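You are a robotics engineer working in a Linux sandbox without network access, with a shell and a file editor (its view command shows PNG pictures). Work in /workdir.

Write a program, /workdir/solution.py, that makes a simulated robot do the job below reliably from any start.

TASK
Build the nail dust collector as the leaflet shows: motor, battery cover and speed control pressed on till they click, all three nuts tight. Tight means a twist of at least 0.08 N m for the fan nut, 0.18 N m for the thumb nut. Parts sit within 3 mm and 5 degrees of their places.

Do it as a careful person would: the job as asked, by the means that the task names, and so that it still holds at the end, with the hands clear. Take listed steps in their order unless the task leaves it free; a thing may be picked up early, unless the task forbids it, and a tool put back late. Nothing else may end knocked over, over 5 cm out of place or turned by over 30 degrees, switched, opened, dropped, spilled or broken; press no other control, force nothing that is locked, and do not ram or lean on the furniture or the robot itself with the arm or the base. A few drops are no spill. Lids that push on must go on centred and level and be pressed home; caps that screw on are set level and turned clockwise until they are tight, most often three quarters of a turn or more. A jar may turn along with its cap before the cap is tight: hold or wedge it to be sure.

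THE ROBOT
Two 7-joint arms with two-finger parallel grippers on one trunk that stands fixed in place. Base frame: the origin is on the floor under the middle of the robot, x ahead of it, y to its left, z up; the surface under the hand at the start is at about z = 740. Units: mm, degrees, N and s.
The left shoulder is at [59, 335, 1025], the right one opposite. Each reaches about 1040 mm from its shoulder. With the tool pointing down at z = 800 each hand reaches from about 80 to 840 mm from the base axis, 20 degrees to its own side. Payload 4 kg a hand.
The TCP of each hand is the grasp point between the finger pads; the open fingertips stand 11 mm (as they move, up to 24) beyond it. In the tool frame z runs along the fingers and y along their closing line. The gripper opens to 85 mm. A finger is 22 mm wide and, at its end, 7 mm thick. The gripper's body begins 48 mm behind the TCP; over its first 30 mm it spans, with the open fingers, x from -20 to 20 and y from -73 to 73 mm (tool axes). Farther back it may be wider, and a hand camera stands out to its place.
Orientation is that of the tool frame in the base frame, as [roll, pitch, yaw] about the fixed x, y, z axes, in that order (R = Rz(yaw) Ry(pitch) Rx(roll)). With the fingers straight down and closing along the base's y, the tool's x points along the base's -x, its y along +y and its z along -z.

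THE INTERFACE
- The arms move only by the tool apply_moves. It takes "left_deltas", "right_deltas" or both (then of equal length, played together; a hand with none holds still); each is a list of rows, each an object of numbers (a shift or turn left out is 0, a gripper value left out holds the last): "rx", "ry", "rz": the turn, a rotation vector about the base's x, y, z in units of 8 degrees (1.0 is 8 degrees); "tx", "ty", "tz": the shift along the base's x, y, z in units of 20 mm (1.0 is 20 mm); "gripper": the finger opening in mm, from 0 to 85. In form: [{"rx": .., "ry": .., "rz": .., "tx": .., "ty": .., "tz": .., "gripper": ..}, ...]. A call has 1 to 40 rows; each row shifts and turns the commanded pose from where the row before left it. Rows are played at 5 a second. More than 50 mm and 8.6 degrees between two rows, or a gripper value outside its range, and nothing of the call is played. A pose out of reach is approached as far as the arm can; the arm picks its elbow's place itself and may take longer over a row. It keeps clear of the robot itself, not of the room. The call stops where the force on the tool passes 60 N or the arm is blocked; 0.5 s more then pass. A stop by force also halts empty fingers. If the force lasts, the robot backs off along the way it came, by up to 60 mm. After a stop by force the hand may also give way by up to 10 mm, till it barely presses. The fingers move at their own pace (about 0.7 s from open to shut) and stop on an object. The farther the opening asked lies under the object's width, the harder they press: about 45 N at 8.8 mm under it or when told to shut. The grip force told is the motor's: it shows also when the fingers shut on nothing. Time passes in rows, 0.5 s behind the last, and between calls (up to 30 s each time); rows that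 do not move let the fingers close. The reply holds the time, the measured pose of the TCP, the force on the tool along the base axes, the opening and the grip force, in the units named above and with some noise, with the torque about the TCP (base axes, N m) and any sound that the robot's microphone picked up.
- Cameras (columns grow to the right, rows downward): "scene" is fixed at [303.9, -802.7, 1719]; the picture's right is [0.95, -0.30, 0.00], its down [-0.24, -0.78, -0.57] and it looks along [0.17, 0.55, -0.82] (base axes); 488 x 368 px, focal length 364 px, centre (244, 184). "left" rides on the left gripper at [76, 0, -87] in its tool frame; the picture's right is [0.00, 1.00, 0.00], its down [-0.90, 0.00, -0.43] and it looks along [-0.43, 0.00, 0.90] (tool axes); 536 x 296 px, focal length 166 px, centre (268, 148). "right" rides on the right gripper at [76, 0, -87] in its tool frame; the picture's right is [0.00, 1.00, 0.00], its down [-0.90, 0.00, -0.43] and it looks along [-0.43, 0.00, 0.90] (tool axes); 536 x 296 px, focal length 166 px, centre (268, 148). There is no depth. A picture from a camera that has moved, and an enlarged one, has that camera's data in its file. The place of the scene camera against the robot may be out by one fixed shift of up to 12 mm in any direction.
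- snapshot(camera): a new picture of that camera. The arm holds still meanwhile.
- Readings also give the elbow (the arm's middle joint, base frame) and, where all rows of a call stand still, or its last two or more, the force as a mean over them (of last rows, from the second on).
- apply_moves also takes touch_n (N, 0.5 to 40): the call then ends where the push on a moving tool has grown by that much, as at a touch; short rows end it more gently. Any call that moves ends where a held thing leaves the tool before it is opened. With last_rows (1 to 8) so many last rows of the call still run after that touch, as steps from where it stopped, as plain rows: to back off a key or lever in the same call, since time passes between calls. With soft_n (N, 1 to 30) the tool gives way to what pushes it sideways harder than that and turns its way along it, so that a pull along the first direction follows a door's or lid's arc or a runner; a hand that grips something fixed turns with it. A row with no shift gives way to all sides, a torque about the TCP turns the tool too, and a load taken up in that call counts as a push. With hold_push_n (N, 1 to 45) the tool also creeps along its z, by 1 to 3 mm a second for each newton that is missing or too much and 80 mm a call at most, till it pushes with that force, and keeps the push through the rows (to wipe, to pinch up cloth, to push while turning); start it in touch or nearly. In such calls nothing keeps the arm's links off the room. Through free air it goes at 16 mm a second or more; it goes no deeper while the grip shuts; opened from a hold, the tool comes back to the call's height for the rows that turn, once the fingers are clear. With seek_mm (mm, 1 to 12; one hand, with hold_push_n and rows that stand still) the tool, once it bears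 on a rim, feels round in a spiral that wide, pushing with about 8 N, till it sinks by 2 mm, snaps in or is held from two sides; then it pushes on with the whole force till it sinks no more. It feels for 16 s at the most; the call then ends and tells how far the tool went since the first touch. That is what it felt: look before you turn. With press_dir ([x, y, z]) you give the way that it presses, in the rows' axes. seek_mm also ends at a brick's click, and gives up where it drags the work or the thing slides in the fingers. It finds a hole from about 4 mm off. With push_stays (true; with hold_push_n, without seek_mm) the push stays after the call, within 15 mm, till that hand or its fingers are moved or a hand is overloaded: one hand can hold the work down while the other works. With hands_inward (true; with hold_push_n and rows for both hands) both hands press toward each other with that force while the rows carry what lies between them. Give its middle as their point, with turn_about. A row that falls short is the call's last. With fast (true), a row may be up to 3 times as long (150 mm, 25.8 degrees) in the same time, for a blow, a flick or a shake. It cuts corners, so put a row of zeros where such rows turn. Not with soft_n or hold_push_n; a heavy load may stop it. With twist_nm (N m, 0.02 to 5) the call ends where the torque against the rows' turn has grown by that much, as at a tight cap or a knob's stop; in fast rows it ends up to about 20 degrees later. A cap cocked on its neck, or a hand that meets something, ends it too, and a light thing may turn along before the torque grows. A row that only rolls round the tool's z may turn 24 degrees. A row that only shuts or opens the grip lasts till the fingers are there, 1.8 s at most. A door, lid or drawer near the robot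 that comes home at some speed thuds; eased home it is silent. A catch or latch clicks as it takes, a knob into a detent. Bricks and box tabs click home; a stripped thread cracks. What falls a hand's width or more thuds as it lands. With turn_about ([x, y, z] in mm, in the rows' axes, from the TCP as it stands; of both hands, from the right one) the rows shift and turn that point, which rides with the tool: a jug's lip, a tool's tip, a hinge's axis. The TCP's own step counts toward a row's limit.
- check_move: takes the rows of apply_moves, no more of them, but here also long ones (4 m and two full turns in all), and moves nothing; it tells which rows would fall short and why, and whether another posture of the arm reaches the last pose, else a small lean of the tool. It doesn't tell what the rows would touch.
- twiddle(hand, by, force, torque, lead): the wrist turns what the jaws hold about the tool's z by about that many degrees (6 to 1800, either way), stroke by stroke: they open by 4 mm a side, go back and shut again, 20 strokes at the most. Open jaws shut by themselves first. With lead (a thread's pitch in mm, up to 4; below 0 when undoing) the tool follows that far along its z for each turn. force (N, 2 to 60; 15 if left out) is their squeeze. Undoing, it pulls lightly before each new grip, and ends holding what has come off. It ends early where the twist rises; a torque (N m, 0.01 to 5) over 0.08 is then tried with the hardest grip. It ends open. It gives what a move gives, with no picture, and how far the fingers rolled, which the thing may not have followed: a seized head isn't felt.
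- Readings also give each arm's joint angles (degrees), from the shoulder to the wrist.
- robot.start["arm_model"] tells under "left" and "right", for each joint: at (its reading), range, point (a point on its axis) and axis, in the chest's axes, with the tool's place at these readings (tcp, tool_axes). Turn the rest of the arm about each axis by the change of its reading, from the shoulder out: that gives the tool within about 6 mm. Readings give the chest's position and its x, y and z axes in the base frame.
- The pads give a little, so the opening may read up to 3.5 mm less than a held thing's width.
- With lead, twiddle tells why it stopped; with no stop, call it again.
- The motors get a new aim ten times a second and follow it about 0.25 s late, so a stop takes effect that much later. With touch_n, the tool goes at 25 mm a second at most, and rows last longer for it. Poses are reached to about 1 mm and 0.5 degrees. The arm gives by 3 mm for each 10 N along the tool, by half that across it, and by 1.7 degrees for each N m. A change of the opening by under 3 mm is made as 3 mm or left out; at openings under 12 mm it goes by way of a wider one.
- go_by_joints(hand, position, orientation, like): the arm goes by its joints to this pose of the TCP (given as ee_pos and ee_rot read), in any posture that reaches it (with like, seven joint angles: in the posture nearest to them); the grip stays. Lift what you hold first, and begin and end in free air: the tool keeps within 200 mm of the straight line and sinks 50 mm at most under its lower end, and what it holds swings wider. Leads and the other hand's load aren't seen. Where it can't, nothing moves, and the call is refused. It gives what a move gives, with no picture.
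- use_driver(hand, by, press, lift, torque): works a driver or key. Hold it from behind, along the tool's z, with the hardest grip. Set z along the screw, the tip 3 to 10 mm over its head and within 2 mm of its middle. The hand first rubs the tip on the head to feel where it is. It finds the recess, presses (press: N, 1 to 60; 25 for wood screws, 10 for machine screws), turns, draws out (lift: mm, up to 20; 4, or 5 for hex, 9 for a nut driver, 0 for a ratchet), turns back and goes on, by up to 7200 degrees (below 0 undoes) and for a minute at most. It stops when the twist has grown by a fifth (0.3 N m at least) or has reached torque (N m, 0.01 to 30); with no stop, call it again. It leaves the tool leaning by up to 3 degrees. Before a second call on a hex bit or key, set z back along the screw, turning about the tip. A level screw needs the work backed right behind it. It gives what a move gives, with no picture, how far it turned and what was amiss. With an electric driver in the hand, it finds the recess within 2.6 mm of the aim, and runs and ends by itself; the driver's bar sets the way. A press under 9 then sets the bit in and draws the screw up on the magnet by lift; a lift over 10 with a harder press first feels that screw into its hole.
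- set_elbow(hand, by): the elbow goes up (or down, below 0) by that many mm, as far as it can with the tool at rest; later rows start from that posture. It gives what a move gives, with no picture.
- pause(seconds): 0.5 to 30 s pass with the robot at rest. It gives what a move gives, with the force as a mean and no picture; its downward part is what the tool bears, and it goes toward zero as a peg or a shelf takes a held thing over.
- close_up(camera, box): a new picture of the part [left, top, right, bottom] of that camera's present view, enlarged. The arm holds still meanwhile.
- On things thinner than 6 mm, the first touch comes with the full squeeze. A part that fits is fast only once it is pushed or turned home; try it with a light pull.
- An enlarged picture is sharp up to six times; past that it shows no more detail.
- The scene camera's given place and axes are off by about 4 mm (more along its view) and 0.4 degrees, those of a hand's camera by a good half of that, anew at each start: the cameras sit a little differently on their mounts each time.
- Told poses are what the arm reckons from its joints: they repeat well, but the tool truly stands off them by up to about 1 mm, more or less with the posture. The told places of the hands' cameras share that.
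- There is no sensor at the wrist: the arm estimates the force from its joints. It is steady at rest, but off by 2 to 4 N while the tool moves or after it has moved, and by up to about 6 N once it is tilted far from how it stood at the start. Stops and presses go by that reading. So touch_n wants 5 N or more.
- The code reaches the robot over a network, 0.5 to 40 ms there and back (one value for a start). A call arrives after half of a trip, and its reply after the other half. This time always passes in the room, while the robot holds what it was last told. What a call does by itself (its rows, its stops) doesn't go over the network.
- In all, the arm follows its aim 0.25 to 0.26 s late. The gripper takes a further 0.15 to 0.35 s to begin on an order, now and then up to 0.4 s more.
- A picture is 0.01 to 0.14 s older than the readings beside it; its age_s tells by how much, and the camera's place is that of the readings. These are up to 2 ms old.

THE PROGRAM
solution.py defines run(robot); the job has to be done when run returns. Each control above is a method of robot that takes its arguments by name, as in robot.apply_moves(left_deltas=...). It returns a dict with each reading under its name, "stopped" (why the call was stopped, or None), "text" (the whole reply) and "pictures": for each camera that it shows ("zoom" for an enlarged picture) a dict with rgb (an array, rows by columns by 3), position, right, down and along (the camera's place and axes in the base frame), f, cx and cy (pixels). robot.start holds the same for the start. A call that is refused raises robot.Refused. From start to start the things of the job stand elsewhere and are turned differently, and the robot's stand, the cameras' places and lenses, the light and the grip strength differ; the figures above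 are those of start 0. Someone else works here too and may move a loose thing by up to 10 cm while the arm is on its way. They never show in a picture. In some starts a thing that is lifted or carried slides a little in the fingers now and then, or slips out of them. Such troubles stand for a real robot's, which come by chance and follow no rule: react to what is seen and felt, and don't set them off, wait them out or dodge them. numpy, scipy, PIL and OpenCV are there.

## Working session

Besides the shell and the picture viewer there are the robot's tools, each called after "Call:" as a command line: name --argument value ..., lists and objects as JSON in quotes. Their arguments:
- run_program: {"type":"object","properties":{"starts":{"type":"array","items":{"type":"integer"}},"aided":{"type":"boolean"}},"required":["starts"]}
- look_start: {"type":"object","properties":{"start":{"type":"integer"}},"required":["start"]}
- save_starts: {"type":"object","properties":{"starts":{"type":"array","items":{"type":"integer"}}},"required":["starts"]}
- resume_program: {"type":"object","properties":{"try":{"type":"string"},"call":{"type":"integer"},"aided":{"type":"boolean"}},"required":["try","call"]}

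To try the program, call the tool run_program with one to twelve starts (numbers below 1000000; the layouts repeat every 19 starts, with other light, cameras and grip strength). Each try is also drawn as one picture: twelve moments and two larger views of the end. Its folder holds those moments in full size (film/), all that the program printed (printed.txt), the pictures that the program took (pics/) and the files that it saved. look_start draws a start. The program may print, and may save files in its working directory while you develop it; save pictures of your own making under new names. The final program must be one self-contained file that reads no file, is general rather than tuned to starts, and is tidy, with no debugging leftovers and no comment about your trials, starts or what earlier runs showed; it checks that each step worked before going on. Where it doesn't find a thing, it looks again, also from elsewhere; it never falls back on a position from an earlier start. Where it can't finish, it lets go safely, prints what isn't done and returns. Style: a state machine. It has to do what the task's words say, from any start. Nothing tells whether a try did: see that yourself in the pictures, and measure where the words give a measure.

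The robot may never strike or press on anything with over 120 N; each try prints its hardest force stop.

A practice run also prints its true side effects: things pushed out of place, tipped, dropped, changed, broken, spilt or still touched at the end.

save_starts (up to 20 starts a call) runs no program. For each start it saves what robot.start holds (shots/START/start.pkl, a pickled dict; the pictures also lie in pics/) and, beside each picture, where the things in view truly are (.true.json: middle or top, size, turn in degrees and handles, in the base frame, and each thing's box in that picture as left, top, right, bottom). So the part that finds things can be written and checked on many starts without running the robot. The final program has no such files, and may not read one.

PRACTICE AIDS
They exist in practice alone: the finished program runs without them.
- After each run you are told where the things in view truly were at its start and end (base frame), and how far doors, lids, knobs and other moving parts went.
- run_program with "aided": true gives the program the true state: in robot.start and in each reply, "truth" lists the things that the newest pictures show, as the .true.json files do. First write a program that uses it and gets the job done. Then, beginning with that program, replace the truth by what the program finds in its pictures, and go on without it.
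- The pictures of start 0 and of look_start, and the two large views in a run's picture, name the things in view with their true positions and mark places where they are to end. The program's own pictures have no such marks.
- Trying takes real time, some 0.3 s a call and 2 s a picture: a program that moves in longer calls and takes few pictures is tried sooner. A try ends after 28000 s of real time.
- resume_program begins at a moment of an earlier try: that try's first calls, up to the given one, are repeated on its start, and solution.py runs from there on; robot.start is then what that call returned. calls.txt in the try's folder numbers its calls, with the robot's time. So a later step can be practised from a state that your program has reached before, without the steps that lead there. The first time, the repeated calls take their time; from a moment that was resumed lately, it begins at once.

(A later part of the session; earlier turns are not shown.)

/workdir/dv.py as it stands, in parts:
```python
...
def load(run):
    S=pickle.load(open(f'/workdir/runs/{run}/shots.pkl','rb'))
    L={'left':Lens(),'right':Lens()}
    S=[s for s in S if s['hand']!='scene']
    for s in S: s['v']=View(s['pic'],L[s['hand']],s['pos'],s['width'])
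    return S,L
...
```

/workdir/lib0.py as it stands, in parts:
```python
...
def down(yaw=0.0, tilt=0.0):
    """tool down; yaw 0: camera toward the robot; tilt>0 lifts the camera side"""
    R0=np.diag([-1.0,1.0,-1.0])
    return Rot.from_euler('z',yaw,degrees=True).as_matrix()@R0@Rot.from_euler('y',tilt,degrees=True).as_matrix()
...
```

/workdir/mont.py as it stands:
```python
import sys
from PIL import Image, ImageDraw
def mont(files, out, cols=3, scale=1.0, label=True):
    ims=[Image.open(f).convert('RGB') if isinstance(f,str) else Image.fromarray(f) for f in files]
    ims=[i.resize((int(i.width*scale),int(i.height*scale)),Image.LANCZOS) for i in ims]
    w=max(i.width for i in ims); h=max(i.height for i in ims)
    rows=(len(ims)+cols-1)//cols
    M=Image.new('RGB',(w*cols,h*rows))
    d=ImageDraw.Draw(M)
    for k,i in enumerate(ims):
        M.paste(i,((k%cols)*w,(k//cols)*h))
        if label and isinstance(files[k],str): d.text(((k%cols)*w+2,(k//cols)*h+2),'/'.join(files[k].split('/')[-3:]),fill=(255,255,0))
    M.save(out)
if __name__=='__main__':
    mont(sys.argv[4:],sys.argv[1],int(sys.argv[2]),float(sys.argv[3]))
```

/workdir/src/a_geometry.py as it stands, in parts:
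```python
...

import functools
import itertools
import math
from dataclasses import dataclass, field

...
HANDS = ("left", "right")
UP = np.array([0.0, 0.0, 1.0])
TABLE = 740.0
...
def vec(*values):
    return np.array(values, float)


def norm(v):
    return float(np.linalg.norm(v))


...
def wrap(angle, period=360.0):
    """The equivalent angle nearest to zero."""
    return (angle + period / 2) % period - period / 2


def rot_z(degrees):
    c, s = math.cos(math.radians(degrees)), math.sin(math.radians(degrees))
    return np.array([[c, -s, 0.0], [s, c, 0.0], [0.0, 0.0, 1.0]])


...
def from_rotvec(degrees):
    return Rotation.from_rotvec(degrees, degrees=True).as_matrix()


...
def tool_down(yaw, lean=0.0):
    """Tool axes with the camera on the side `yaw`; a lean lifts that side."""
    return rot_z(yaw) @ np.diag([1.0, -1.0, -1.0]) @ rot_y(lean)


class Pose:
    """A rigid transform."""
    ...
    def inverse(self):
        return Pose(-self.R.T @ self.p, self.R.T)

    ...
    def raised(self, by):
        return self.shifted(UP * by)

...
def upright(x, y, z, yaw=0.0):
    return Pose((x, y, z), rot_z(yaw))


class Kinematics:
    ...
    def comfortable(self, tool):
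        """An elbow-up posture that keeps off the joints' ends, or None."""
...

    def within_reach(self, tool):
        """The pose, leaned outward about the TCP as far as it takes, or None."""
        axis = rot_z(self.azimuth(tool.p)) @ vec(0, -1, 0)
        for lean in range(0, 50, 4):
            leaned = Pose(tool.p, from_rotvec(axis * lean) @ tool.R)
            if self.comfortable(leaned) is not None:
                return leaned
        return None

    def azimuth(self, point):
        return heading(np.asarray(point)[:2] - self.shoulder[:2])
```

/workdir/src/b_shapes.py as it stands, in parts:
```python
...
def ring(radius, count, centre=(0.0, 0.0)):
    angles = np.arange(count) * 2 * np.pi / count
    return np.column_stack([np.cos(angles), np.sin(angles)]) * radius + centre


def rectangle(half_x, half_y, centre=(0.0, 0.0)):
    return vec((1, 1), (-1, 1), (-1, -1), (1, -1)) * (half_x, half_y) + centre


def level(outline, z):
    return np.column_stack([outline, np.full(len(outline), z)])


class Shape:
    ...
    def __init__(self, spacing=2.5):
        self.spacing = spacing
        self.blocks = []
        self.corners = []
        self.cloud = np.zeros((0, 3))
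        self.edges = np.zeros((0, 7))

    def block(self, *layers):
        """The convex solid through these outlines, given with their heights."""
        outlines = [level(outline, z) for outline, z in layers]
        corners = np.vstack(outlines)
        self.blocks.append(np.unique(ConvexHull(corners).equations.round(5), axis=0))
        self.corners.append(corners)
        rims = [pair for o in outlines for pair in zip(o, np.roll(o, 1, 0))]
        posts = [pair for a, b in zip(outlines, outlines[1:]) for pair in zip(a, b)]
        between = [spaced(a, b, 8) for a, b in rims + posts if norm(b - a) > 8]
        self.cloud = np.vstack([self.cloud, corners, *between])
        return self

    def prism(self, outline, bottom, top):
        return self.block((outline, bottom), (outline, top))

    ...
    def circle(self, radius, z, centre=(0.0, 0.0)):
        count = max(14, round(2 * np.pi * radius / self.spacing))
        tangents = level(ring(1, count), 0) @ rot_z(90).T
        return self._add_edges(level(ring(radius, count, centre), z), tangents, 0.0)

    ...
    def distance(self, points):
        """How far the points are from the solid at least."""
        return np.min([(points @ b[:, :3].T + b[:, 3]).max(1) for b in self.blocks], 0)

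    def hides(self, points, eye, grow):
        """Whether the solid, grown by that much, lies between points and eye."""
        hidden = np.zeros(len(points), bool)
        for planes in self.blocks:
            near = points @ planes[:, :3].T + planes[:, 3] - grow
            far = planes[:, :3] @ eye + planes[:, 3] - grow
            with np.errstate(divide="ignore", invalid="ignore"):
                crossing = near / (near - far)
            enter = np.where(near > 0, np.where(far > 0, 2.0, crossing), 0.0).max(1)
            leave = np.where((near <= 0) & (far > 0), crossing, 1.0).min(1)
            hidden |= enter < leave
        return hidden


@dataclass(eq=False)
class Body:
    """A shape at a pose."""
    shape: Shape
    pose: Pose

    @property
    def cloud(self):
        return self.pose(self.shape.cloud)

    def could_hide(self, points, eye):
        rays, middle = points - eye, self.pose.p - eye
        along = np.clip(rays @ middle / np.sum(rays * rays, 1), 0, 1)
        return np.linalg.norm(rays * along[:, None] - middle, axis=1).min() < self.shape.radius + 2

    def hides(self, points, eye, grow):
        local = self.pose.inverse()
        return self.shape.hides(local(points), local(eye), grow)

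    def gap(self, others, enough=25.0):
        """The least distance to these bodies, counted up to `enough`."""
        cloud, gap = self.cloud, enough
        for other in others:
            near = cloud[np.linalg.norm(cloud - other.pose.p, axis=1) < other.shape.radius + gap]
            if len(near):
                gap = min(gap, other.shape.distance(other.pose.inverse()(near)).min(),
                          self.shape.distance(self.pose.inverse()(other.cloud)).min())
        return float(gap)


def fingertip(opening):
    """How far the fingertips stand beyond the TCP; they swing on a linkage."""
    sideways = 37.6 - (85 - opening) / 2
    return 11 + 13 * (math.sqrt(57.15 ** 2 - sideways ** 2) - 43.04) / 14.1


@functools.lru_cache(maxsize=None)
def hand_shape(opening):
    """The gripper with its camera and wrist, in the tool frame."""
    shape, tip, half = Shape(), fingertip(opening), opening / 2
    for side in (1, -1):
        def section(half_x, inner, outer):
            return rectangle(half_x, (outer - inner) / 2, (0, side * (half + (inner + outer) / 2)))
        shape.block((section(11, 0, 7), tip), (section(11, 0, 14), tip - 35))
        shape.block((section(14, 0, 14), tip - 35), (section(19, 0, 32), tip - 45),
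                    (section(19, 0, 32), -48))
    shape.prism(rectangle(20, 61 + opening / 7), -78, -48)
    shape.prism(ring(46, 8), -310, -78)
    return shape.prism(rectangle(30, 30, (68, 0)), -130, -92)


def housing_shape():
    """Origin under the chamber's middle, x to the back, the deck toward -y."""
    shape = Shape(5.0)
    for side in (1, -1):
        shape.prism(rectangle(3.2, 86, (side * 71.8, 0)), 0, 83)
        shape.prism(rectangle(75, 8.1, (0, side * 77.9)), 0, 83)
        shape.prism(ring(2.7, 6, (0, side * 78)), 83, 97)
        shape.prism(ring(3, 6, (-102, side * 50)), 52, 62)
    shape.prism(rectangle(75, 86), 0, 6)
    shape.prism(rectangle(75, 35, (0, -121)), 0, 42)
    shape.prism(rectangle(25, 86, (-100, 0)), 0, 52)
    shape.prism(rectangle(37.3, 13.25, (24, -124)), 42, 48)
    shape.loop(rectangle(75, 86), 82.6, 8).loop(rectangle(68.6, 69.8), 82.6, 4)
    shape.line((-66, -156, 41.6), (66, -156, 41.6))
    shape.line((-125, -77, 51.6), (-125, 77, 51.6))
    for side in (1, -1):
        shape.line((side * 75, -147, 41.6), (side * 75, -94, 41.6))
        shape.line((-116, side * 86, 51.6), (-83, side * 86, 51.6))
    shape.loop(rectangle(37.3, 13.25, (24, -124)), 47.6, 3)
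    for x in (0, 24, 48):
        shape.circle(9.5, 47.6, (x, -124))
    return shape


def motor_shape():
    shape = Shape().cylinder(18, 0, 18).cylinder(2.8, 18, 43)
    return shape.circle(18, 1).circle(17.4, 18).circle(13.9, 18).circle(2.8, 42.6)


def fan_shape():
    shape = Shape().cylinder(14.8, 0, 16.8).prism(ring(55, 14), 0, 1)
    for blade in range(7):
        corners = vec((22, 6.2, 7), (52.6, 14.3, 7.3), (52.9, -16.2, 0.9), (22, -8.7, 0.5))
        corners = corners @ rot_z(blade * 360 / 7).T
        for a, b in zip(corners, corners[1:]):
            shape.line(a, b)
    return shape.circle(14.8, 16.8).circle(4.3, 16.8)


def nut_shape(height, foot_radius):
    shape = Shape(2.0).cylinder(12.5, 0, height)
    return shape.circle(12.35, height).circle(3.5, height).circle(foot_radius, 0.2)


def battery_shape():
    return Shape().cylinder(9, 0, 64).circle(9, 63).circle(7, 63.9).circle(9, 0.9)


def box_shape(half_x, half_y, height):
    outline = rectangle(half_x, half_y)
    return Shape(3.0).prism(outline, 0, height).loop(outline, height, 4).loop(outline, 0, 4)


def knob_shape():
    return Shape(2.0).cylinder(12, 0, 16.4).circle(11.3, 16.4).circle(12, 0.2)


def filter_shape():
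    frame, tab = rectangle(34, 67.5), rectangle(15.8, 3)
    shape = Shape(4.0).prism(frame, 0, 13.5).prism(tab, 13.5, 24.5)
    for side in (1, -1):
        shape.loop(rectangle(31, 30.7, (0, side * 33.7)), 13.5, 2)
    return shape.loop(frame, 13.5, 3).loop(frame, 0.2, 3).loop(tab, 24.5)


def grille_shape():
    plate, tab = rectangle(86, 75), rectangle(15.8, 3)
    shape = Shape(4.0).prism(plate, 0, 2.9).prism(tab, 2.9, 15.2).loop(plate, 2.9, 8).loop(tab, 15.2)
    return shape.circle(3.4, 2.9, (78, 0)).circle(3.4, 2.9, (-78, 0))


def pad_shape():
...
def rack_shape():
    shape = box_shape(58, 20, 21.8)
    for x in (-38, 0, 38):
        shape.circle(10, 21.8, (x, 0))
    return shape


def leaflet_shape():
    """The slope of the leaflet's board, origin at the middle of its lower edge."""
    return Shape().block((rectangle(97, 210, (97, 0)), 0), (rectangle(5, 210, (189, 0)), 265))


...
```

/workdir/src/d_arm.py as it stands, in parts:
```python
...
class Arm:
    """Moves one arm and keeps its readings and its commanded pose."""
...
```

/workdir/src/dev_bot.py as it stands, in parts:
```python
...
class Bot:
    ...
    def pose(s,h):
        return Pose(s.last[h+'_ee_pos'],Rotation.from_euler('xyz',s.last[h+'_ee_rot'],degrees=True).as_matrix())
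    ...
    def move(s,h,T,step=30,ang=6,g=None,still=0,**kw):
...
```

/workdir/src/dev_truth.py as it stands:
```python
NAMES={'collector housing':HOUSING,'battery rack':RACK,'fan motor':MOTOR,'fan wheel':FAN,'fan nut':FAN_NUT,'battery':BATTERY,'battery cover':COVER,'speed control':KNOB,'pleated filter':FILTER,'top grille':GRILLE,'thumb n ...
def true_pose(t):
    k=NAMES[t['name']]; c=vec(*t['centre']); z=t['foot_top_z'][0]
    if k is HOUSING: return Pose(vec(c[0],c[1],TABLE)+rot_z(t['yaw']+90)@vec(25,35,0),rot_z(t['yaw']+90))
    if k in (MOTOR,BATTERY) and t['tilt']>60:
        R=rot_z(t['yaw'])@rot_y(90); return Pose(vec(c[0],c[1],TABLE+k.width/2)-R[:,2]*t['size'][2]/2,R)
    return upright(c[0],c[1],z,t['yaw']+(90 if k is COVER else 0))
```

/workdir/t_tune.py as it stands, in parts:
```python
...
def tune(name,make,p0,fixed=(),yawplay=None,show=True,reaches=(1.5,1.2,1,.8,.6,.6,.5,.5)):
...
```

```bash
cd /workdir; grep -v '^   q' runs/013_start2/log.txt | grep -E 'roll|grip|twid' | cut -c1-150 | tail -32; echo; grep -v '^   q' runs/014_start2/log.txt | cut -c1-170 | head -24
```

```text
roll 170 l t224/177 [490.5  83.1 804.8]  F -1.7 -0.3 3.2 Mz 0.03 w 25.2 20.8
roll 10 l t233/190 [490.   82.  804.8]  F -0.8 -2.9 3.6 Mz 0.16 w 26.0 23.0
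roll 10 l t241/208 [489.7  82.1 804.8]  F -2.1 -2.1 4.0 Mz 0.18 w 26.0 23.6
roll 10 l t250/222 [489.6  83.  804.7]  F -2.8 -2.1 3.5 Mz 0.19 w 25.6 21.6
roll 10 l t259/240 [488.9  81.8 805.1]  F -4.5 -1.5 5.1 Mz -0.02 w 24.4 16.6
roll 10 l t267/259 [489.1  83.  805. ]  F -3.2 0.3 5.2 Mz 0.11 w 24.8 18.7
roll 10 l t276/279 [488.3  82.6 805. ]  F -5.5 -1.4 5.4 Mz 0.16 w 25.6 21.1
roll 10 l t285/300 [487.6  82.7 804.9]  F -5.3 -0.2 5.7 Mz 0.02 w 26.0 23.4
roll 10 l t293/316 [488.8  83.8 804.8]  F -4.1 0.7 4.9 Mz 0.05 w 26.0 23.7
roll 10 l t302/336 [490.5  84.4 804.9]  F -2.4 -0.8 4.6 Mz 0.08 w 25.6 21.9
roll 10 l t310/354 [490.7  84.4 804.8]  F -1.1 1.4 4.2 Mz 0.02 w 24.4 16.5
roll 10 l t319/374 [490.8  84.3 804.9]  F -1.5 1.2 3.7 Mz 0.09 w 24.8 18.2
roll 10 l t328/393 [489.5  84.7 805. ]  F -3.9 1.6 3.8 Mz 0.19 w 25.2 21.2
grip 15 l t336/412 [489.6  84.6 805.1]  F -3.8 1.8 5.5 Mz 0.11 w 25.2 49.9
roll 5 l t345/430 [489.8  84.6 805.1]  F -1.9 0.8 5.3 Mz 0.11 w 25.2 50.0
roll 5 l t354/442 [490.   84.6 805.1]  F -1.7 1.2 4.0 Mz 0.13 w 25.2 50.4
roll 5 l t362/456 [490.1  84.9 805. ]  F -2.3 1.4 4.2 Mz 0.1 w 25.6 51.0
grip 33 l t372/473 [490.1  84.9 805. ]  F -0.6 0.3 0.3 Mz 0.05 w 33.2 0.0

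move l t380/319 [490.3  84.6 804.9] e[ 0.   0.  -1.5] F -0.6 0.3 0.3 Mz 0.05 w 33.2 0.0
roll -200 l t383/322 [490.4  84.2 804.5]  F -0.6 0.4 0.1 Mz 0.02 w 33.2 0.1
      yaw 145 -> -15 q [60.5, 50.8, 52.6, 96.4, -46.9, 57.2, 23.8]
grip 10 l t385/325 [490.6  84.4 805. ]  F 0.2 0.3 2.0 Mz 0.03 w 25.2 51.8
apply_moves{'hold_push_n': 8} l t386/329 [490.6  84.4 805. ]  F -1.4 1.0 7.0 Mz 0.02 w 25.2 52.0
roll 40 l t388/334 [491.1  83.4 804.8]  F 0.2 0.3 8.1 Mz 0.34 w 26.0 52.0
      yaw -15 -> -54 q [54.8, 46.8, 41.6, 95.9, -37.8, 52.0, 56.0]
    nut 34.0 motor 58.0 rel -24.0 fan -76.0 housing -90.0
apply_moves{'hold_push_n': 20} l t389/339 [491.2  83.4 804.7]  F -4.1 1.8 20.4 Mz 0.15 w 26.0 51.9
roll 40 l t391/345 [490.3  80.6 804.8]  F -3.4 -3.1 23.1 Mz 0.53 w 24.8 51.9
      yaw -54 -> -94 q [47.9, 43.7, 29.4, 95.6, -27.8, 47.8, 87.3]
    nut 23.0 motor 47.0 rel -24.0 fan -91.0 housing -90.0
apply_moves{'hold_push_n': 3} l t393/352 [490.2  80.7 804.8]  F 1.8 -5.7 3.0 Mz 0.19 w 24.4 51.5
grip 36 l t394/356 [490.2  80.6 804.8]  F 0.6 -0.5 0.0 Mz 0.04 w 36.4 0.1
move l t396/357 [489.7  84.  898.7] e[-0.5  3.4 -1.3] F -0.3 -0.4 0.2 Mz 0.02 w 36.4 0.1
go l t400/362 [ 300.   450.3 1000.1] e[0.  0.3 0.1] F -0.5 -1.3 0.2 Mz 0.04 w 36.4 0.1
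go r t403/365 [ 367.9 -154.2  899.4] e[-0.1 -0.2 -0.6] F -0.7 -1.0 0.1 Mz -0.01 w 85.2 0.1
move r t404/367 [ 368.  -153.9  824.1] e[0.  0.1 0.1] F -0.3 -0.3 1.3 Mz 0.15 w 24.0 0.2
move r t405/369 [ 368.  -153.9  786.7] e[ 0.   0.1 -0.3] F -0.9 0.0 1.0 Mz 0.08 w 24.0 0.1
move r t406/370 [ 367.5 -154.   778.9] e[-0.5  0.  -0.1] F -0.5 -1.3 2.1 Mz 0.08 w 24.0 0.1
grip 0 r t408/372 [ 367.5 -154.   778.9]  F -0.6 -1.3 2.1 Mz 0.09 w 6.0 50.6
move r t410/374 [ 368.6 -154.   900.6] e[0.6 0.  0.6] F -0.4 -0.1 -1.1 Mz -0.05 w 6.0 50.4
   truth ('pleated filter', [368.0, -153.0, 874.0], -103.0, 0, [861.0, 886.0]) ('pleated filter', [325.0, -284.0, 752.0], -110.0, 0, [740.0, 765.0])
go r t413/379 [490.3 119.3 919.6] e[ 0.   0.4 -0.4] F -0.1 -1.7 0.4 Mz -0.03 w 6.0 50.5
```

```bash
cd /workdir; cat > t_t2.py <<'E'
from t_tune import *
def housing(sy,sr,sh,px,py,pr,ph,kx,ky,kr,kh,rr,rh,ri,wx,wd,wy,wr,wh):
    shape=housing_shape(); shape.edges=shape.edges[:-42]
    for s in (1,-1): shape.circle(sr,sh,(0,s*sy)).circle(pr,ph,(px,s*py))
    shape.circle(kr,kh,(kx,ky)).circle(rr,rh).circle(ri,rh)
    for i in (-1,0,1): shape.circle(wr,wh,(wx+i*wd,wy))
    shape.blocks=[b for b in shape.blocks if len(b)==6]
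    return shape
ims=tune('collector housing',housing,dict(sy=78,sr=2.7,sh=97,px=-102,py=50,pr=3,ph=62,kx=-47,ky=-124,kr=2.5,kh=51,rr=21.4,rh=10.5,ri=18.7,wx=24,wd=24,wy=-124,wr=9.5,wh=47.6),reaches=(1.2,1,.8,.7,.6,.6,.6))
E
python3 t_t2.py
```

```text
collector housing {'sy': 78.12, 'sr': 2.11, 'sh': 96.31, 'px': -101.74, 'py': 49.64, 'pr': 2.83, 'ph': 63.31, 'kx': -46.9, 'ky': -124.17, 'kr': 2.82, 'kh': 50.9, 'rr': 21.87, 'rh': 12.24, 'ri': 18.76, 'wx': 24.01, 'wd': 24.03, 'wy': -124.16, 'wr': 9.41, 'wh': 47.25} mad 0.19
   single view err (tool) mean [ 0.04 -0.01] sd [0.12 0.1 ] max [0.41 0.32] support 0.80 min 0.59 n 30  yaw-truth [ 0.1  -0.03  0.1   0.06 -0.    0.21  0.22  0.12  0.06 -0.2 ]
```

```bash
cd /workdir; python3 - <<'E'
s=open('src/b_shapes.py').read()
s=s.replace('''        self.blocks = []
        self.corners = []
''','''        self.blocks, self.opaque, self.corners = [], [], []
''').replace('''    def block(self, *layers):''','''    def block(self, *layers, opaque=True):''').replace('''        self.corners.append(corners)
''','''        self.corners.append(corners)
        if opaque:
            self.opaque.append(self.blocks[-1])
''').replace('''    def prism(self, outline, bottom, top):
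        return self.block((outline, bottom), (outline, top))''','''    def prism(self, outline, bottom, top, opaque=True):
        return self.block((outline, bottom), (outline, top), opaque=opaque)''').replace('''        for planes in self.blocks:
            near''','''        for planes in self.opaque:
            near''').replace("prism(ring(55, 14), 0, 1)","prism(ring(55, 14), 0, 7.3, opaque=False)")
s=s.replace('''        shape.prism(ring(2.7, 6, (0, side * 78)), 83, 97)
        shape.prism(ring(3, 6, (-102, side * 50)), 52, 62)
''','''        shape.prism(ring(2.7, 6, (0, side * 78)), 83, 96.5).circle(2.2, 96.5, (0, side * 78))
        shape.prism(ring(3, 6, (-102, side * 50)), 52, 62.5).circle(2.8, 62.5, (-102, side * 50))
''').replace("shape.circle(9.5, 47.6, (x, -124))","shape.circle(9.4, 47.4, (x, -124))")
s=s.replace('''    def hides(self, points, eye, grow):
        local''','''    @property
    def bottom(self):
        return float(self.cloud[:, 2].min())

    @property
    def top(self):
        return float(self.cloud[:, 2].max())

    def hides(self, points, eye, grow):
        local''')
i=s.index('@dataclass(eq=False)\nclass Kind')
s=s[:i]+'''@dataclass(eq=False)
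class Kind:
    """A sort of thing, which looks the same again when turned by `turn`.

    The fingers close on its `width` along its y axis, `tips` above its foot.
    """
    name: str
    shape: Shape
    colours: tuple
    turn: float = 180.0
    width: float = 0.0
    tips: float = 0.0

    @property
    def round(self):
        return self.turn < 180

    @property
    def spins(self):
        """The turns about its axis in which it may be gripped or put in."""
        return range(0, 360, 15 if self.round else 180)

    @property
    def opening(self):
        return round(self.width + 12)


class Thing(Body):
    """A thing of some kind at a pose."""

    def __init__(self, kind, pose):
        super().__init__(kind.shape, pose)
        self.kind = kind

    def play(self, shift, turn):
        """The freedom of a thing that rests on a level surface."""
        if abs(self.pose.R[2, 2]) > 0.7:
            return shift, shift, 0, 0, 0, turn if self.kind.turn else 0
        standing = np.argmax(np.abs(self.pose.R[2]))
        return (*np.where(np.arange(3) == standing, 0, shift), *np.where(np.arange(3) == standing, turn, 0))


HOUSING = Kind("housing", housing_shape(), ("grey",), 360)
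RACK = Kind("battery rack", rack_shape(), ("wood",))
LEAFLET = Kind("leaflet", leaflet_shape(), ("grey",), 360)
MOTOR = Kind("fan motor", motor_shape(), ("grey", "black"), 0, 36, 8)
FAN = Kind("fan wheel", fan_shape(), ("black",), 360 / 7, 30, 9)
FAN_NUT = Kind("fan nut", nut_shape(11, 12.5), ("red",), 0, 25, 2.5)
BATTERY = Kind("battery", battery_shape(), ("blue",), 0, 18, 51)
COVER = Kind("battery cover", box_shape(41, 17, 33), ("pink",), 180, 34, 15)
KNOB = Kind("speed control", knob_shape(), ("black",), 0, 24, 4)
FILTER = Kind("filter", filter_shape(), ("teal",), 180, 6, 15.5)
GRILLE = Kind("grille", grille_shape(), ("grey",), 180, 6, 5)
THUMB_NUT = Kind("thumb nut", nut_shape(11.6, 11.7), ("gold",), 0, 25, 2.5)
PAD = Kind("wrist pad", pad_shape(), ("pink",), 180, 43, 19)


@dataclass(eq=False)
class Step:
    """One part's place in the housing.

    Above that place its foot meets what guides it at `entry` and comes to
    `rest`. There it is let go, pressed till it clicks or screwed down.
    """
    kind: Kind
    place: Pose
    entry: float
    rest: float = 0.0
    clicks: bool = False
    screws: bool = False


STEPS = (
    Step(MOTOR, upright(0, 0, 6), 6, 1.4, clicks=True),
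    Step(FAN, upright(0, 0, 24), 26),
    Step(FAN_NUT, upright(0, 0, 41), 9, 6.5, screws=True),
    Step(BATTERY, upright(48, -124, 5), 43),
    Step(BATTERY, upright(24, -124, 5), 43),
    Step(BATTERY, upright(0, -124, 5), 43),
    Step(COVER, upright(24, -124, 42), 28, 5.5, clicks=True),
    Step(KNOB, upright(-47, -124, 42), 10, 1.3, clicks=True),
    Step(FILTER, upright(0, 34.7, 56, 90), 27),
    Step(FILTER, upright(0, -34.7, 56, 90), 27),
    Step(GRILLE, upright(0, 0, 83, 90), 14),
    Step(THUMB_NUT, upright(0, 78, 86), 11, 6.4, screws=True),
    Step(THUMB_NUT, upright(0, -78, 86), 11, 6.4, screws=True),
    Step(PAD, upright(-102, 0, 52, 90), 17, 17),
)
'''
open('src/b_shapes.py','w').write(s)
s=open('src/a_geometry.py').read()
s=s.replace('''    def within_reach(self, tool):
        """The pose, leaned outward about the TCP as far as it takes, or None."""
        axis = rot_z(self.azimuth(tool.p)) @ vec(0, -1, 0)
        for lean in range(0, 50, 4):
            leaned = Pose(tool.p, from_rotvec(axis * lean) @ tool.R)
''','''    def within_reach(self, tool, pivot=None):
        """The pose, leaned outward about the TCP or a pivot as far as it takes, or None."""
        pivot = tool.p if pivot is None else pivot
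        axis = rot_z(self.azimuth(tool.p)) @ vec(0, -1, 0)
        for lean in range(0, 50, 4):
            turn = from_rotvec(axis * lean)
            leaned = Pose(pivot + turn @ (tool.p - pivot), turn @ tool.R)
''').replace("from dataclasses import dataclass, field","from dataclasses import dataclass").replace("import functools","import enum\nimport functools")
open('src/a_geometry.py','w').write(s)
E
cat > src/e_plan.py <<'E'


# ----------------------------------------------------------------------------
# What is where, and how to move it
# ----------------------------------------------------------------------------

class World:
    """What is known of the things on the table."""

    def __init__(self):
        self.housing = None
        self.fixtures = []
        self.loose = []
        self.done = 0
        self.area = None

    @property
    def step(self):
        return STEPS[self.done]

    def built(self):
        return [Thing(step.kind, self.housing.pose @ step.place) for step in STEPS[:self.done]]

    def things(self, but=None):
        return [t for t in (self.housing, *self.built(), *self.fixtures, *self.loose) if t is not but]

    def lacking(self):
        """The kinds still to be built in of which too few are known."""
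        wanted = [step.kind for step in STEPS[self.done:]]
        for thing in self.loose:
            if thing.kind in wanted:
                wanted.remove(thing.kind)
        return wanted

    def free_spots(self, part):
        """Points amid the things' first places, with the room that the part would have there."""
        low, high = self.area.min_bound, self.area.max_bound
        spots = vec(*itertools.product(np.arange(low[0], high[0], 25), np.arange(low[1], high[1], 25)))
        spots = spots[(spots @ self.area.equations[:, :2].T + self.area.equations[:, 2]).max(1) < -25]
        clouds = np.vstack([thing.cloud[:, :2] for thing in self.things(but=part)])
        room = np.linalg.norm(spots[:, None] - clouds, axis=2).min(1)
        points = level(spots, TABLE + 1)
        inside = [t.shape.distance(t.pose.inverse()(points)) < 0 for t in self.things(but=part)]
        room[np.any(inside, 0)] = 0
        return spots, room - np.linalg.norm(part.shape.cloud[:, :2], axis=1).max()


@dataclass(eq=False)
class Move:
    """One arm takes a part, its tool at `grasp` in the part's frame, to `goal`.

    The goal of a final move is in the housing's frame; any other sets the part
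    down where it can be taken better.
    """
    arm: Arm
    part: Thing
    grasp: Pose
    goal: Pose
    final: bool
    score: float


STROKE = 288.0


def room_for(arm, tool, opening, things):
    """The gap that the hand has at this pose; under zero if it cannot be there."""
    if arm.kinematics.comfortable(tool) is None:
        return -1.0
    hand = Body(hand_shape(opening), tool)
    lowest = np.where(hand.shape.cloud[:, 2] < -40, 8.0, 1.2)
    if np.any(hand.cloud[:, 2] < TABLE + lowest):
        return -1.0
    return hand.gap(things, 14.0)


def ease(arm, tool):
    """A small preference for a camera that faces away from the shoulder."""
    return -abs(wrap(tool.yaw - arm.kinematics.azimuth(tool.p))) / 100


def upright_grasp(kind, spin):
    return Pose((0, 0, kind.tips + fingertip(kind.width)), tool_down(spin))


def plan_final(world, arm, part, pose):
    """The best move that takes the part from this pose straight to its place, or None."""
    if pose.tilt > 10:
        return None
    step, kind, things = world.step, part.kind, world.things(but=part)

    def rated(tool, opening, least):
        room = room_for(arm, tool, opening, things)
        return room + ease(arm, tool) if room >= least else -math.inf

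    take, grasp = max(((rated(pose @ g, kind.opening, 2.0), g) for g in
                       (upright_grasp(kind, spin) for spin in kind.spins)), key=lambda pair: pair[0])
    place = world.housing.pose @ step.place
    spins = kind.spins
    if step.screws:
        spins = [arm.kinematics.azimuth(place.p) + STROKE / 2 - (place @ grasp).yaw]
    put, spin = max((rated((place @ upright(0, 0, step.rest, spin)) @ grasp, round(kind.width + 6), 0.0), spin)
                    for spin in spins)
    if take + put == -math.inf:
        return None
    return Move(arm, part, grasp, step.place @ upright(0, 0, 0, spin), True, take + put / 4)


def leaning_grasps(arm, part, things):
    """Grasps that lean about the closing line and that the arm can take, the best first."""
    kind, found = part.kind, []
    lying = part.pose.tilt > 45
    for spin, lean in itertools.product(kind.spins, range(-85, 86, 5) if lying else range(-40, 41, 8)):
        R = tool_down(spin, lean)
        world_R = part.pose.R @ R
        if abs(world_R[2, 1]) > 0.1 or world_R[2, 2] > -0.7:
            continue
        for aside, depth in ((0, 9), (3, 7), (6, 5), (0, 5)):
            on_pad = vec(-np.sign(lean) * aside, 0, fingertip(kind.width) - depth)
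            grasp = Pose(vec(0, 0, kind.tips + 6) - R @ on_pad, R) if lean else upright_grasp(kind, spin)
            hand = Body(hand_shape(round(kind.width)), grasp)
            closed = Body(hand.shape, part.pose @ grasp)
            if min(hand.bottom, closed.bottom - TABLE) < 1.4:
                continue
            if Body(hand_shape(kind.opening), grasp).gap([Body(kind.shape, Pose())]) < 0.8:
                continue
            room = room_for(arm, closed.pose, kind.opening, things)
            if room >= 2.0:
                worst_lean = max(abs(lean), 180 - closed.pose.tilt)
                found.append((room + ease(arm, closed.pose) + depth / 3 - worst_lean / 8, grasp))
            break
    return sorted(found, key=lambda pair: -pair[0])


def plan_set_down(world, arms, arm, part, grasps):
    """The best move that stands the part where a final move can start, or None."""
    things, place = world.things(but=part), (world.housing.pose @ world.step.place).p
    spots, rooms = world.free_spots(part)
    merit = np.minimum(rooms, 70) - 0.05 * (np.linalg.norm(spots - part.pose.p[:2], axis=1)
                                            + np.linalg.norm(spots - place[:2], axis=1))
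    moves, tried = [], []
    for index in np.argsort(-merit):
        if rooms[index] < 5 or any(norm(spots[index] - spot) < 40 for spot in tried):
            continue
        tried.append(spots[index])
        options = []
        for (score, grasp), yaw in itertools.product(grasps[:4], range(0, 360, 30)):
            goal = upright(*spots[index], TABLE, yaw)
            room = room_for(arm, goal @ grasp, part.kind.opening, things)
            if room >= 5.0:
                options.append(Move(arm, part, grasp, goal, False, score + room + ease(arm, goal @ grasp)))
        best = max(options, key=lambda move: move.score, default=None)
        onward = [plan_final(world, other, part, best.goal) for other in arms] if best else []
        if any(onward):
            best.score += max(move.score for move in onward if move) + merit[index] / 10
            moves.append(best)
        if len(moves) == 3:
            break
    return max(moves, key=lambda move: move.score, default=None)


def plan_move(world, arms, last_arm):
    """The next move for the present step, or None."""
    parts = [thing for thing in world.loose if thing.kind is world.step.kind]
    moves = [plan_final(world, arm, part, part.pose) for part in parts for arm in arms]
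    if not any(moves):
        for part, arm in itertools.product(parts, arms):
            grasps = leaning_grasps(arm, part, world.things(but=part))
            moves.append(plan_set_down(world, arms, arm, part, grasps) if grasps else None)
    return max(filter(None, moves), key=lambda move: move.score + 2 * (move.arm is last_arm), default=None)
E
cat > t_plan.py <<'E'
from dv import *
for _f in ('d_arm','e_plan'): exec(compile(open(f'/workdir/src/{_f}.py').read(),_f,'exec'))
class R: pass
def truths(k):
    TT={}
    for c in ('scene','right','left'):
        for t in json.load(open(f'/workdir/shots/{k}/pics/000_{c}.true.json'))['things']: TT[(t['name'],tuple(t['centre']))]=t
    return list(TT.values())
EXTRA={5:[],11:[],13:[],17:[]}
def world_of(k):
    w=World()
    for t in truths(k):
        th=Thing(NAMES[t['name']],true_pose(t))
        if th.kind is HOUSING: w.housing=th
        elif th.kind is RACK: w.fixtures.append(th)
        else: w.loose.append(th)
    w.area=ConvexHull(np.vstack([t.cloud[:,:2] for t in w.things()]))
    w.fixtures.append(Thing(LEAFLET,upright(*(w.housing.pose.p+vec(198,-60,0)))))
    return w
if __name__=='__main__':
  for k in map(int,sys.argv[1:]):
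    r=R(); r.start=pickle.load(open(f'shots/{k}/start.pkl','rb')); arms=[Arm(r,h) for h in HANDS]
    w=world_of(k); last=None; out=[]; t0=time.time(); n=0
    while w.done<len(STEPS):
        if not [t for t in w.loose if t.kind is w.step.kind]: out.append('('+w.step.kind.name+' unseen)'); w.done+=1; continue
        m=plan_move(w,arms,last); n+=1
        if m is None or n>4: out.append('**FAIL '+w.step.kind.name); w.done+=1; n=0; continue
        last=m.arm; T=m.part.pose@m.grasp
        if m.final:
            out.append('%s%s%.0f'%(m.part.kind.name[:3],m.arm.name[0].upper(),room_for(m.arm,T,m.part.kind.opening,w.things(but=m.part)))+('/%.1f'%room_for(m.arm,w.housing.pose@m.goal.raised(w.step.rest)@m.grasp,round(m.part.kind.width+6),w.things(but=m.part)) if k==0 else '')); w.loose.remove(m.part); w.done+=1; n=0
        else:
            out.append('[%s %s lean %.0f>%.0f room %.0f to %.0f,%.0f]'%(m.part.kind.name,m.arm.name[0].upper(),180-T.tilt,180-m.grasp.tilt,room_for(m.arm,T,m.part.kind.opening,w.things(but=m.part)),*m.goal.p[:2])); m.part.pose=m.goal
    print(k,'%.0fs'%(time.time()-t0),' '.join(out))
E
python3 t_plan.py 0 1 2 3 4 5 6 7 8 9 > v/p1.txt & python3 t_plan.py 10 11 12 13 14 15 16 17 18 > v/p2.txt; wait; cat v/p1.txt v/p2.txt
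```

```text
0 3s **FAIL fan motor fanR14/9.6 fanR14/9.6 batR14/8.3 batR14/4.8 batR14/4.0 batR14/6.6 speR14/4.1 filR14/14.0 filR14/14.0 griL14/7.9 thuL14/9.4 thuR11/9.4 wriR14/3.0
1 8s [fan motor L lean 40>50 room 14 to 536,441] fanL14 fanL14 fanL14 batL14 batR14 [battery R lean 8>8 room 14 to 586,-309] batR14 batR14 speR14 filR14 filR14 griL14 thuL14 thuL14 wriR14
2 6s [fan motor L lean 45>45 room 14 to 400,324] fanL14 fanL14 fanL14 batL14 batL14 batR14 batR14 speR14 filR14 filR14 griL14 thuL14 thuL14 wriR14
3 4s **FAIL fan motor fanL14 fanL14 batL14 batL14 batR14 batR14 speR14 filR14 filR14 griL14 thuL14 thuL14 wriR14
4 5s **FAIL fan motor fanR14 fanR14 batR14 batR14 batR9 [battery cover R lean 8>8 room 14 to 752,-525] batR14 speR14 filR14 filR14 [grille L lean 0>0 room 14 to 552,175] griR14 thuR14 thuR14 wriR14
5 12s **FAIL fan motor [fan wheel L lean 0>0 room 14 to 488,207] fanR14 fanR14 batR14 [battery R lean 8>8 room 14 to 688,-368] batR14 **FAIL battery batR14 speR14 filR14 filR14 [grille L lean 0>0 room 14 to 588,157] griR14 thuR14 thuR14 wriR14
6 8s [fan motor R lean 45>45 room 14 to 446,98] fanR14 fanR14 fanR14 batR14 batR14 batR9 batR14 speR14 filR14 filR14 griL14 thuL14 thuR14 wriR14
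7 12s [fan motor L lean 45>45 room 14 to 478,199] fanL14 fanL14 fanL14 batR14 batR14 [battery R lean 8>8 room 14 to 728,-101] batR14 batR13 speR14 filR14 filR14 griL14 thuL14 thuR14 [wrist pad R lean 8>8 room 14 to 478,-276] wriR14
8 7s [fan motor R lean 40>50 room 7 to 338,-19] fanR14 fanL14 fanL14 batL14 batL14 batR14 batR14 speR14 filR14 filR14 griL14 thuL14 thuR14 wriR14
9 4s **FAIL fan motor fanL14 fanL14 batR14 batR14 batR14 batR14 speR14 filR14 filR14 griL14 thuL14 thuL14 wriR14
10 8s [fan motor L lean 45>45 room 14 to 354,-27] fanL14 fanL14 fanL14 batR14 batR14 batR14 batR14 speR14 filR14 filR14 griR14 thuR14 thuR14 wriR14
11 4s **FAIL fan motor fanL14 fanL14 batL14 batR14 batR14 batR14 speR14 filR14 filR14 griL14 thuL14 thuL14 wriR14
12 5s [fan motor L lean 45>45 room 14 to 511,182] fanL14 fanL14 fanL13 batR14 batR14 batR14 batR14 speR14 filR14 filR14 griL14 thuL14 thuR14 wriR14Traceback (most recent call last):
  File "/workdir/t_plan.py", line 23, in <module>
    w=world_of(k); last=None; out=[]; t0=time.time(); n=0
  File "/workdir/t_plan.py", line 13, in world_of
    th=Thing(NAMES[t['name']],true_pose(t))
             ~~~~~^^^^^^^^^^^
KeyError: 'dust collector leaflet'
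```

```bash
cd /workdir; python3 - <<'E'
import json,glob,pickle
for f in sorted(glob.glob('shots/*/pics/*.true.json')):
    d=json.load(open(f))['things']
    for t in d:
        if 'leaflet' in t['name']: print(f,t)
from mont import mont
ims=[]
for k in (5,4,7):
    S=pickle.load(open(f'runs/020_start{k}/shots.pkl','rb'))
    V=[s for s in S if s['tag']=='survey']
    ims+=[V[0]['pic']['rgb'],V[2]['pic']['rgb']]
    print(k,[(t['centre'],t['yaw'],t['size']) for s in V for t in s['truth'] if 'leaflet' in t['name']][:1],[t['centre'] for t in V[2]['truth'] if 'housing' in t['name']])
mont(ims,'v/a.png',2,1.3)
E
```

```text
shots/13/pics/000_left.true.json {'name': 'dust collector leaflet', 'centre': [834.0, -41.0, 873.0], 'size': [420.0, 193.0, 265.0], 'yaw': -93.0, 'tilt': 0, 'foot_top_z': [740.0, 1005.0], 'box': [34, 186, 240, 296]}
shots/13/pics/000_right.true.json {'name': 'dust collector leaflet', 'centre': [834.0, -41.0, 873.0], 'size': [420.0, 193.0, 265.0], 'yaw': -93.0, 'tilt': 0, 'foot_top_z': [740.0, 1005.0], 'box': [186, 181, 396, 296]}
shots/13/pics/000_scene.true.json {'name': 'dust collector leaflet', 'centre': [834.0, -41.0, 873.0], 'size': [420.0, 193.0, 265.0], 'yaw': -93.0, 'tilt': 0, 'foot_top_z': [740.0, 1005.0], 'box': [44, 52, 207, 188]}
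5 [] [[615.0, -151.0, 788.0]]
4 [] [[615.0, -151.0, 788.0]]
7 [] []
```

View /workdir/v/a.png

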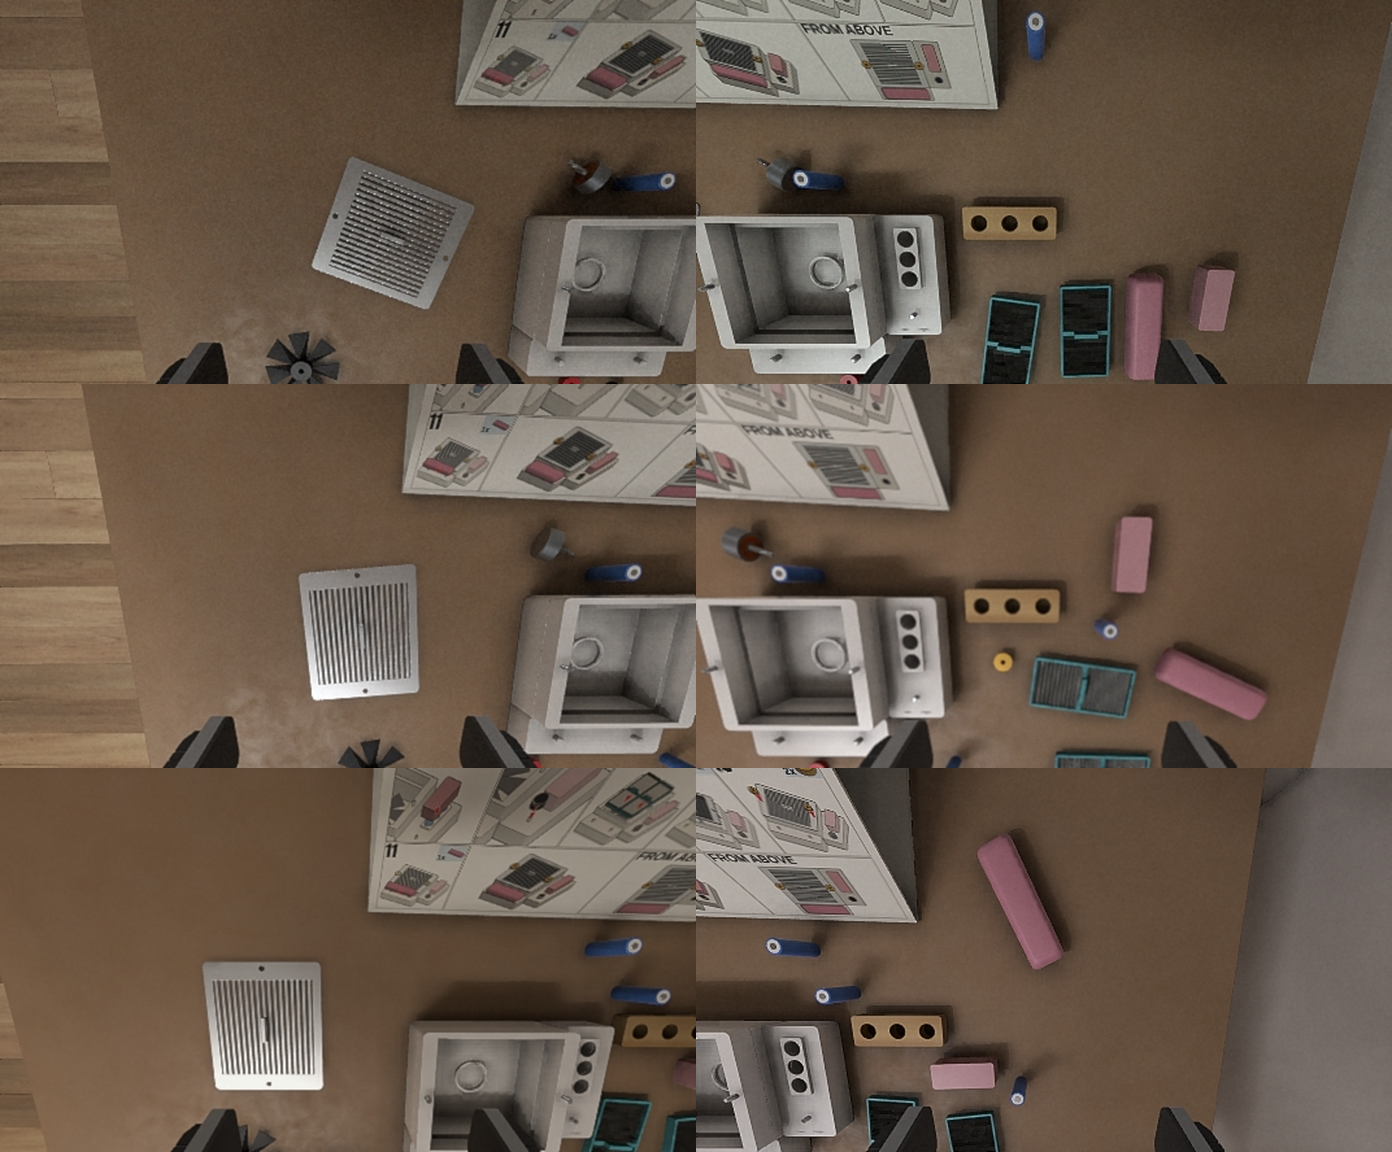

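```bash
cd /workdir; python3 - <<'E'
s=open('src/e_plan.py').read()
i=s.index('def room_for'); j=s.index('def ease')
s=s[:i]+'''def clears_table(tool, opening):
    cloud = hand_shape(round(opening)).cloud
    return np.all(tool(cloud)[:, 2] > TABLE + np.where(cloud[:, 2] < -40, 10.0, 1.3))


def room_for(arm, tool, opening, things):
    """The gap that the hand has at this pose; under zero if it cannot be there."""
    if arm.kinematics.comfortable(tool) is None or not clears_table(tool, opening):
        return -1.0
    return Body(hand_shape(opening), tool).gap(things, 14.0)


'''+s[j:]
i=s.index('def leaning_grasps')
s=s[:i]+'''def leaning_grasps(arm, part, things, to_stand):
    """The grasps that the arm can take, leaning if need be, with their scores, the best first."""
    kind, found = part.kind, []
    alone = [Body(kind.shape, Pose())]
    leans = range(-130, 131, 5) if part.pose.tilt > 45 else range(-40, 41, 8)
    for spin, lean in itertools.product(kind.spins, leans):
        R = tool_down(spin, lean)
        _, slant, downward = (part.pose.R @ R)[2]
        if abs(slant) > 0.3 or downward > -0.7:
            continue
        for aside, depth in ((0, 9), (3, 7), (6, 5), (0, 5)):
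            on_pad = vec(-np.sign(lean) * aside, 0, fingertip(kind.width) - depth)
            grasp = Pose(vec(0, 0, kind.tips + 6) - R @ on_pad, R) if lean else upright_grasp(kind, spin)
            tool = part.pose @ grasp
            if not clears_table(tool, kind.width) or to_stand and not clears_table(grasp.raised(TABLE), kind.width):
                continue
            room = room_for(arm, tool, kind.opening, things)
            if room >= 2.0 and Body(hand_shape(kind.opening), grasp).gap(alone) > 0.8:
                steepest = max(180 - tool.tilt, abs(lean) * to_stand)
                found.append((room + ease(arm, tool) + depth / 3 - steepest / 8 - 10 * abs(slant), grasp))
            break
    return sorted(found, key=lambda pair: -pair[0])


def plan_set_down(world, arm, part, grasps, attitude, onward):
    """The best move that rests the part in that attitude on a free spot, or None.

    `onward` rates what can be done with it from there, or gives None.
    """
    things, place = world.things(but=part), (world.housing.pose @ world.step.place).p
    spots, rooms = world.free_spots(part)
    merit = np.minimum(rooms, 70) - 0.05 * (np.linalg.norm(spots - part.pose.p[:2], axis=1)
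                                            + np.linalg.norm(spots - place[:2], axis=1))
    moves, tried = [], []
    for index in np.argsort(-merit):
        if rooms[index] < 5 or any(norm(spots[index] - spot) < 40 for spot in tried):
            continue
        tried.append(spots[index])
        options = []
        for (score, grasp), yaw in itertools.product(grasps[:4], range(0, 360, 30)):
            goal = upright(*spots[index], 0, yaw) @ attitude
            room = room_for(arm, goal @ grasp, part.kind.opening, things)
            if room >= 6.0:
                options.append(Move(arm, part, grasp, goal, False, score + room + ease(arm, goal @ grasp)))
        best = max(options, key=lambda move: move.score, default=None)
        prospect = onward(best.goal) if best else None
        if prospect is not None:
            best.score += prospect + merit[index] / 10
            moves.append(best)
        if len(moves) == 3:
            break
    return max(moves, key=lambda move: move.score, default=None)


def plan_standing(world, arms, arm, part):
    """Stands the part where a final move can start."""
    def onward(pose):
        moves = [plan_final(world, other, part, pose) for other in arms]
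        return max((move.score for move in moves if move), default=None)

    grasps = leaning_grasps(arm, part, world.things(but=part), True)
    return plan_set_down(world, arm, part, grasps, upright(0, 0, TABLE), onward) if grasps else None


def plan_shifting(world, arms, arm, part):
    """Brings a lying part out to where it can be stood up."""
    def onward(pose):
        grasps = [leaning_grasps(other, Thing(part.kind, pose), things, True) for other in arms]
        return max((found[0][0] for found in grasps if found), default=None)

    things = world.things(but=part)
    grasps = leaning_grasps(arm, part, things, False)
    attitude = Pose(UP * part.pose.p[2], part.pose.R)
    return plan_set_down(world, arm, part, grasps, attitude, onward) if grasps else None


def plan_move(world, arms, last_arm):
    """The next move for the present step, or None."""
    pairs = [(arm, part) for part in world.loose if part.kind is world.step.kind for arm in arms]
    for plan in (lambda arm, part: plan_final(world, arm, part, part.pose),
                 functools.partial(plan_standing, world, arms),
                 functools.partial(plan_shifting, world, arms)):
        moves = [move for move in itertools.starmap(plan, pairs) if move]
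        if moves:
            return max(moves, key=lambda move: move.score + 2 * (move.arm is last_arm))
    return None
'''
open('src/e_plan.py','w').write(s)
s=open('src/b_shapes.py').read()
s=s.replace("return shape.prism(rectangle(30, 30, (68, 0)), -130, -92)","return shape.prism(rectangle(33, 28, (70, 0)), -130, -86, opaque=False)")
open('src/b_shapes.py','w').write(s)
s=open('t_plan.py').read()
s=s.replace("    return list(TT.values())","    return [t for t in TT.values() if t['name'] in NAMES]").replace("vec(198,-60,0)","vec(198,-25,0)")
open('t_plan.py','w').write(s)
E
python3 t_plan.py 0 1 2 3 4 5 6 7 8 9 > v/p1.txt & python3 t_plan.py 10 11 12 13 14 15 16 17 18 > v/p2.txt; wait; cat v/p1.txt v/p2.txt | sed -E 's/ [a-z]{3}[LR]14\b//g'
```

```text
0 11s [fan motor L lean 40>130 room 5 to 532,76] [fan motor L lean 25>65 room 14 to 582,51]/6.4/9.6/9.6/8.3/4.8/4.0/6.6/4.1/14.0/14.0/7.9/9.4 thuR11/9.4/3.0
1 7s [fan motor L lean 40>50 room 14 to 536,441] [battery R lean 8>8 room 14 to 586,-309]
2 6s [fan motor L lean 40>50 room 14 to 400,324]
3 13s [fan motor L lean 0>90 room 14 to 336,242] [fan motor L lean 45>45 room 14 to 336,242]
4 15s [fan motor L lean 33>120 room 6 to 527,50] [fan motor L lean 45>45 room 14 to 452,25] batR9 [battery cover R lean 8>8 room 14 to 752,-525] [grille L lean 0>0 room 14 to 552,175]
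5 14s **FAIL fan motor [fan wheel L lean 0>0 room 14 to 488,207] [battery R lean 8>8 room 14 to 688,-368] [battery R lean 32>32 room 14 to 738,-368] [grille L lean 0>0 room 14 to 538,207]
6 8s [fan motor R lean 45>45 room 14 to 446,98] batR9
7 14s [fan motor L lean 40>50 room 14 to 478,199] [battery R lean 8>8 room 14 to 753,-276] batR13 [wrist pad R lean 8>8 room 14 to 478,-276]
8 15s [fan motor L lean 0>90 room 14 to 338,-19] [fan motor L lean 35>55 room 14 to 338,-19]
9 5s [fan motor L lean 29>65 room 9 to 470,59]
10 7s [fan motor L lean 45>45 room 14 to 354,-27]
11 11s [fan motor R lean 0>90 room 14 to 463,190] [fan motor L lean 40>50 room 14 to 463,190]
12 7s [fan motor L lean 45>45 room 14 to 511,182] fanL13
13 6s [fan motor L lean 33>60 room 4 to 429,163] (thumb nut unseen) (thumb nut unseen)
14 9s [fan motor L lean 45>45 room 14 to 471,259] [fan nut R lean 8>8 room 14 to 471,259] [battery cover R lean 8>8 room 14 to 721,-391] thuL8 thuR5
15 10s [fan motor L lean 25>65 room 11 to 460,241] **FAIL filter
16 9s [fan motor R lean 45>45 room 14 to 350,141] fanR3 speR13 thuL7
17 18s [fan motor R lean 16>95 room 9 to 416,105] [fan motor R lean 45>45 room 14 to 416,105] [battery L lean 8>8 room 14 to 491,-120] [filter R lean 0>0 room 14 to 416,280]
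18 13s [fan motor R lean 25>65 room 11 to 439,86] fanL12 [battery R lean 8>8 room 14 to 614,-139]
```

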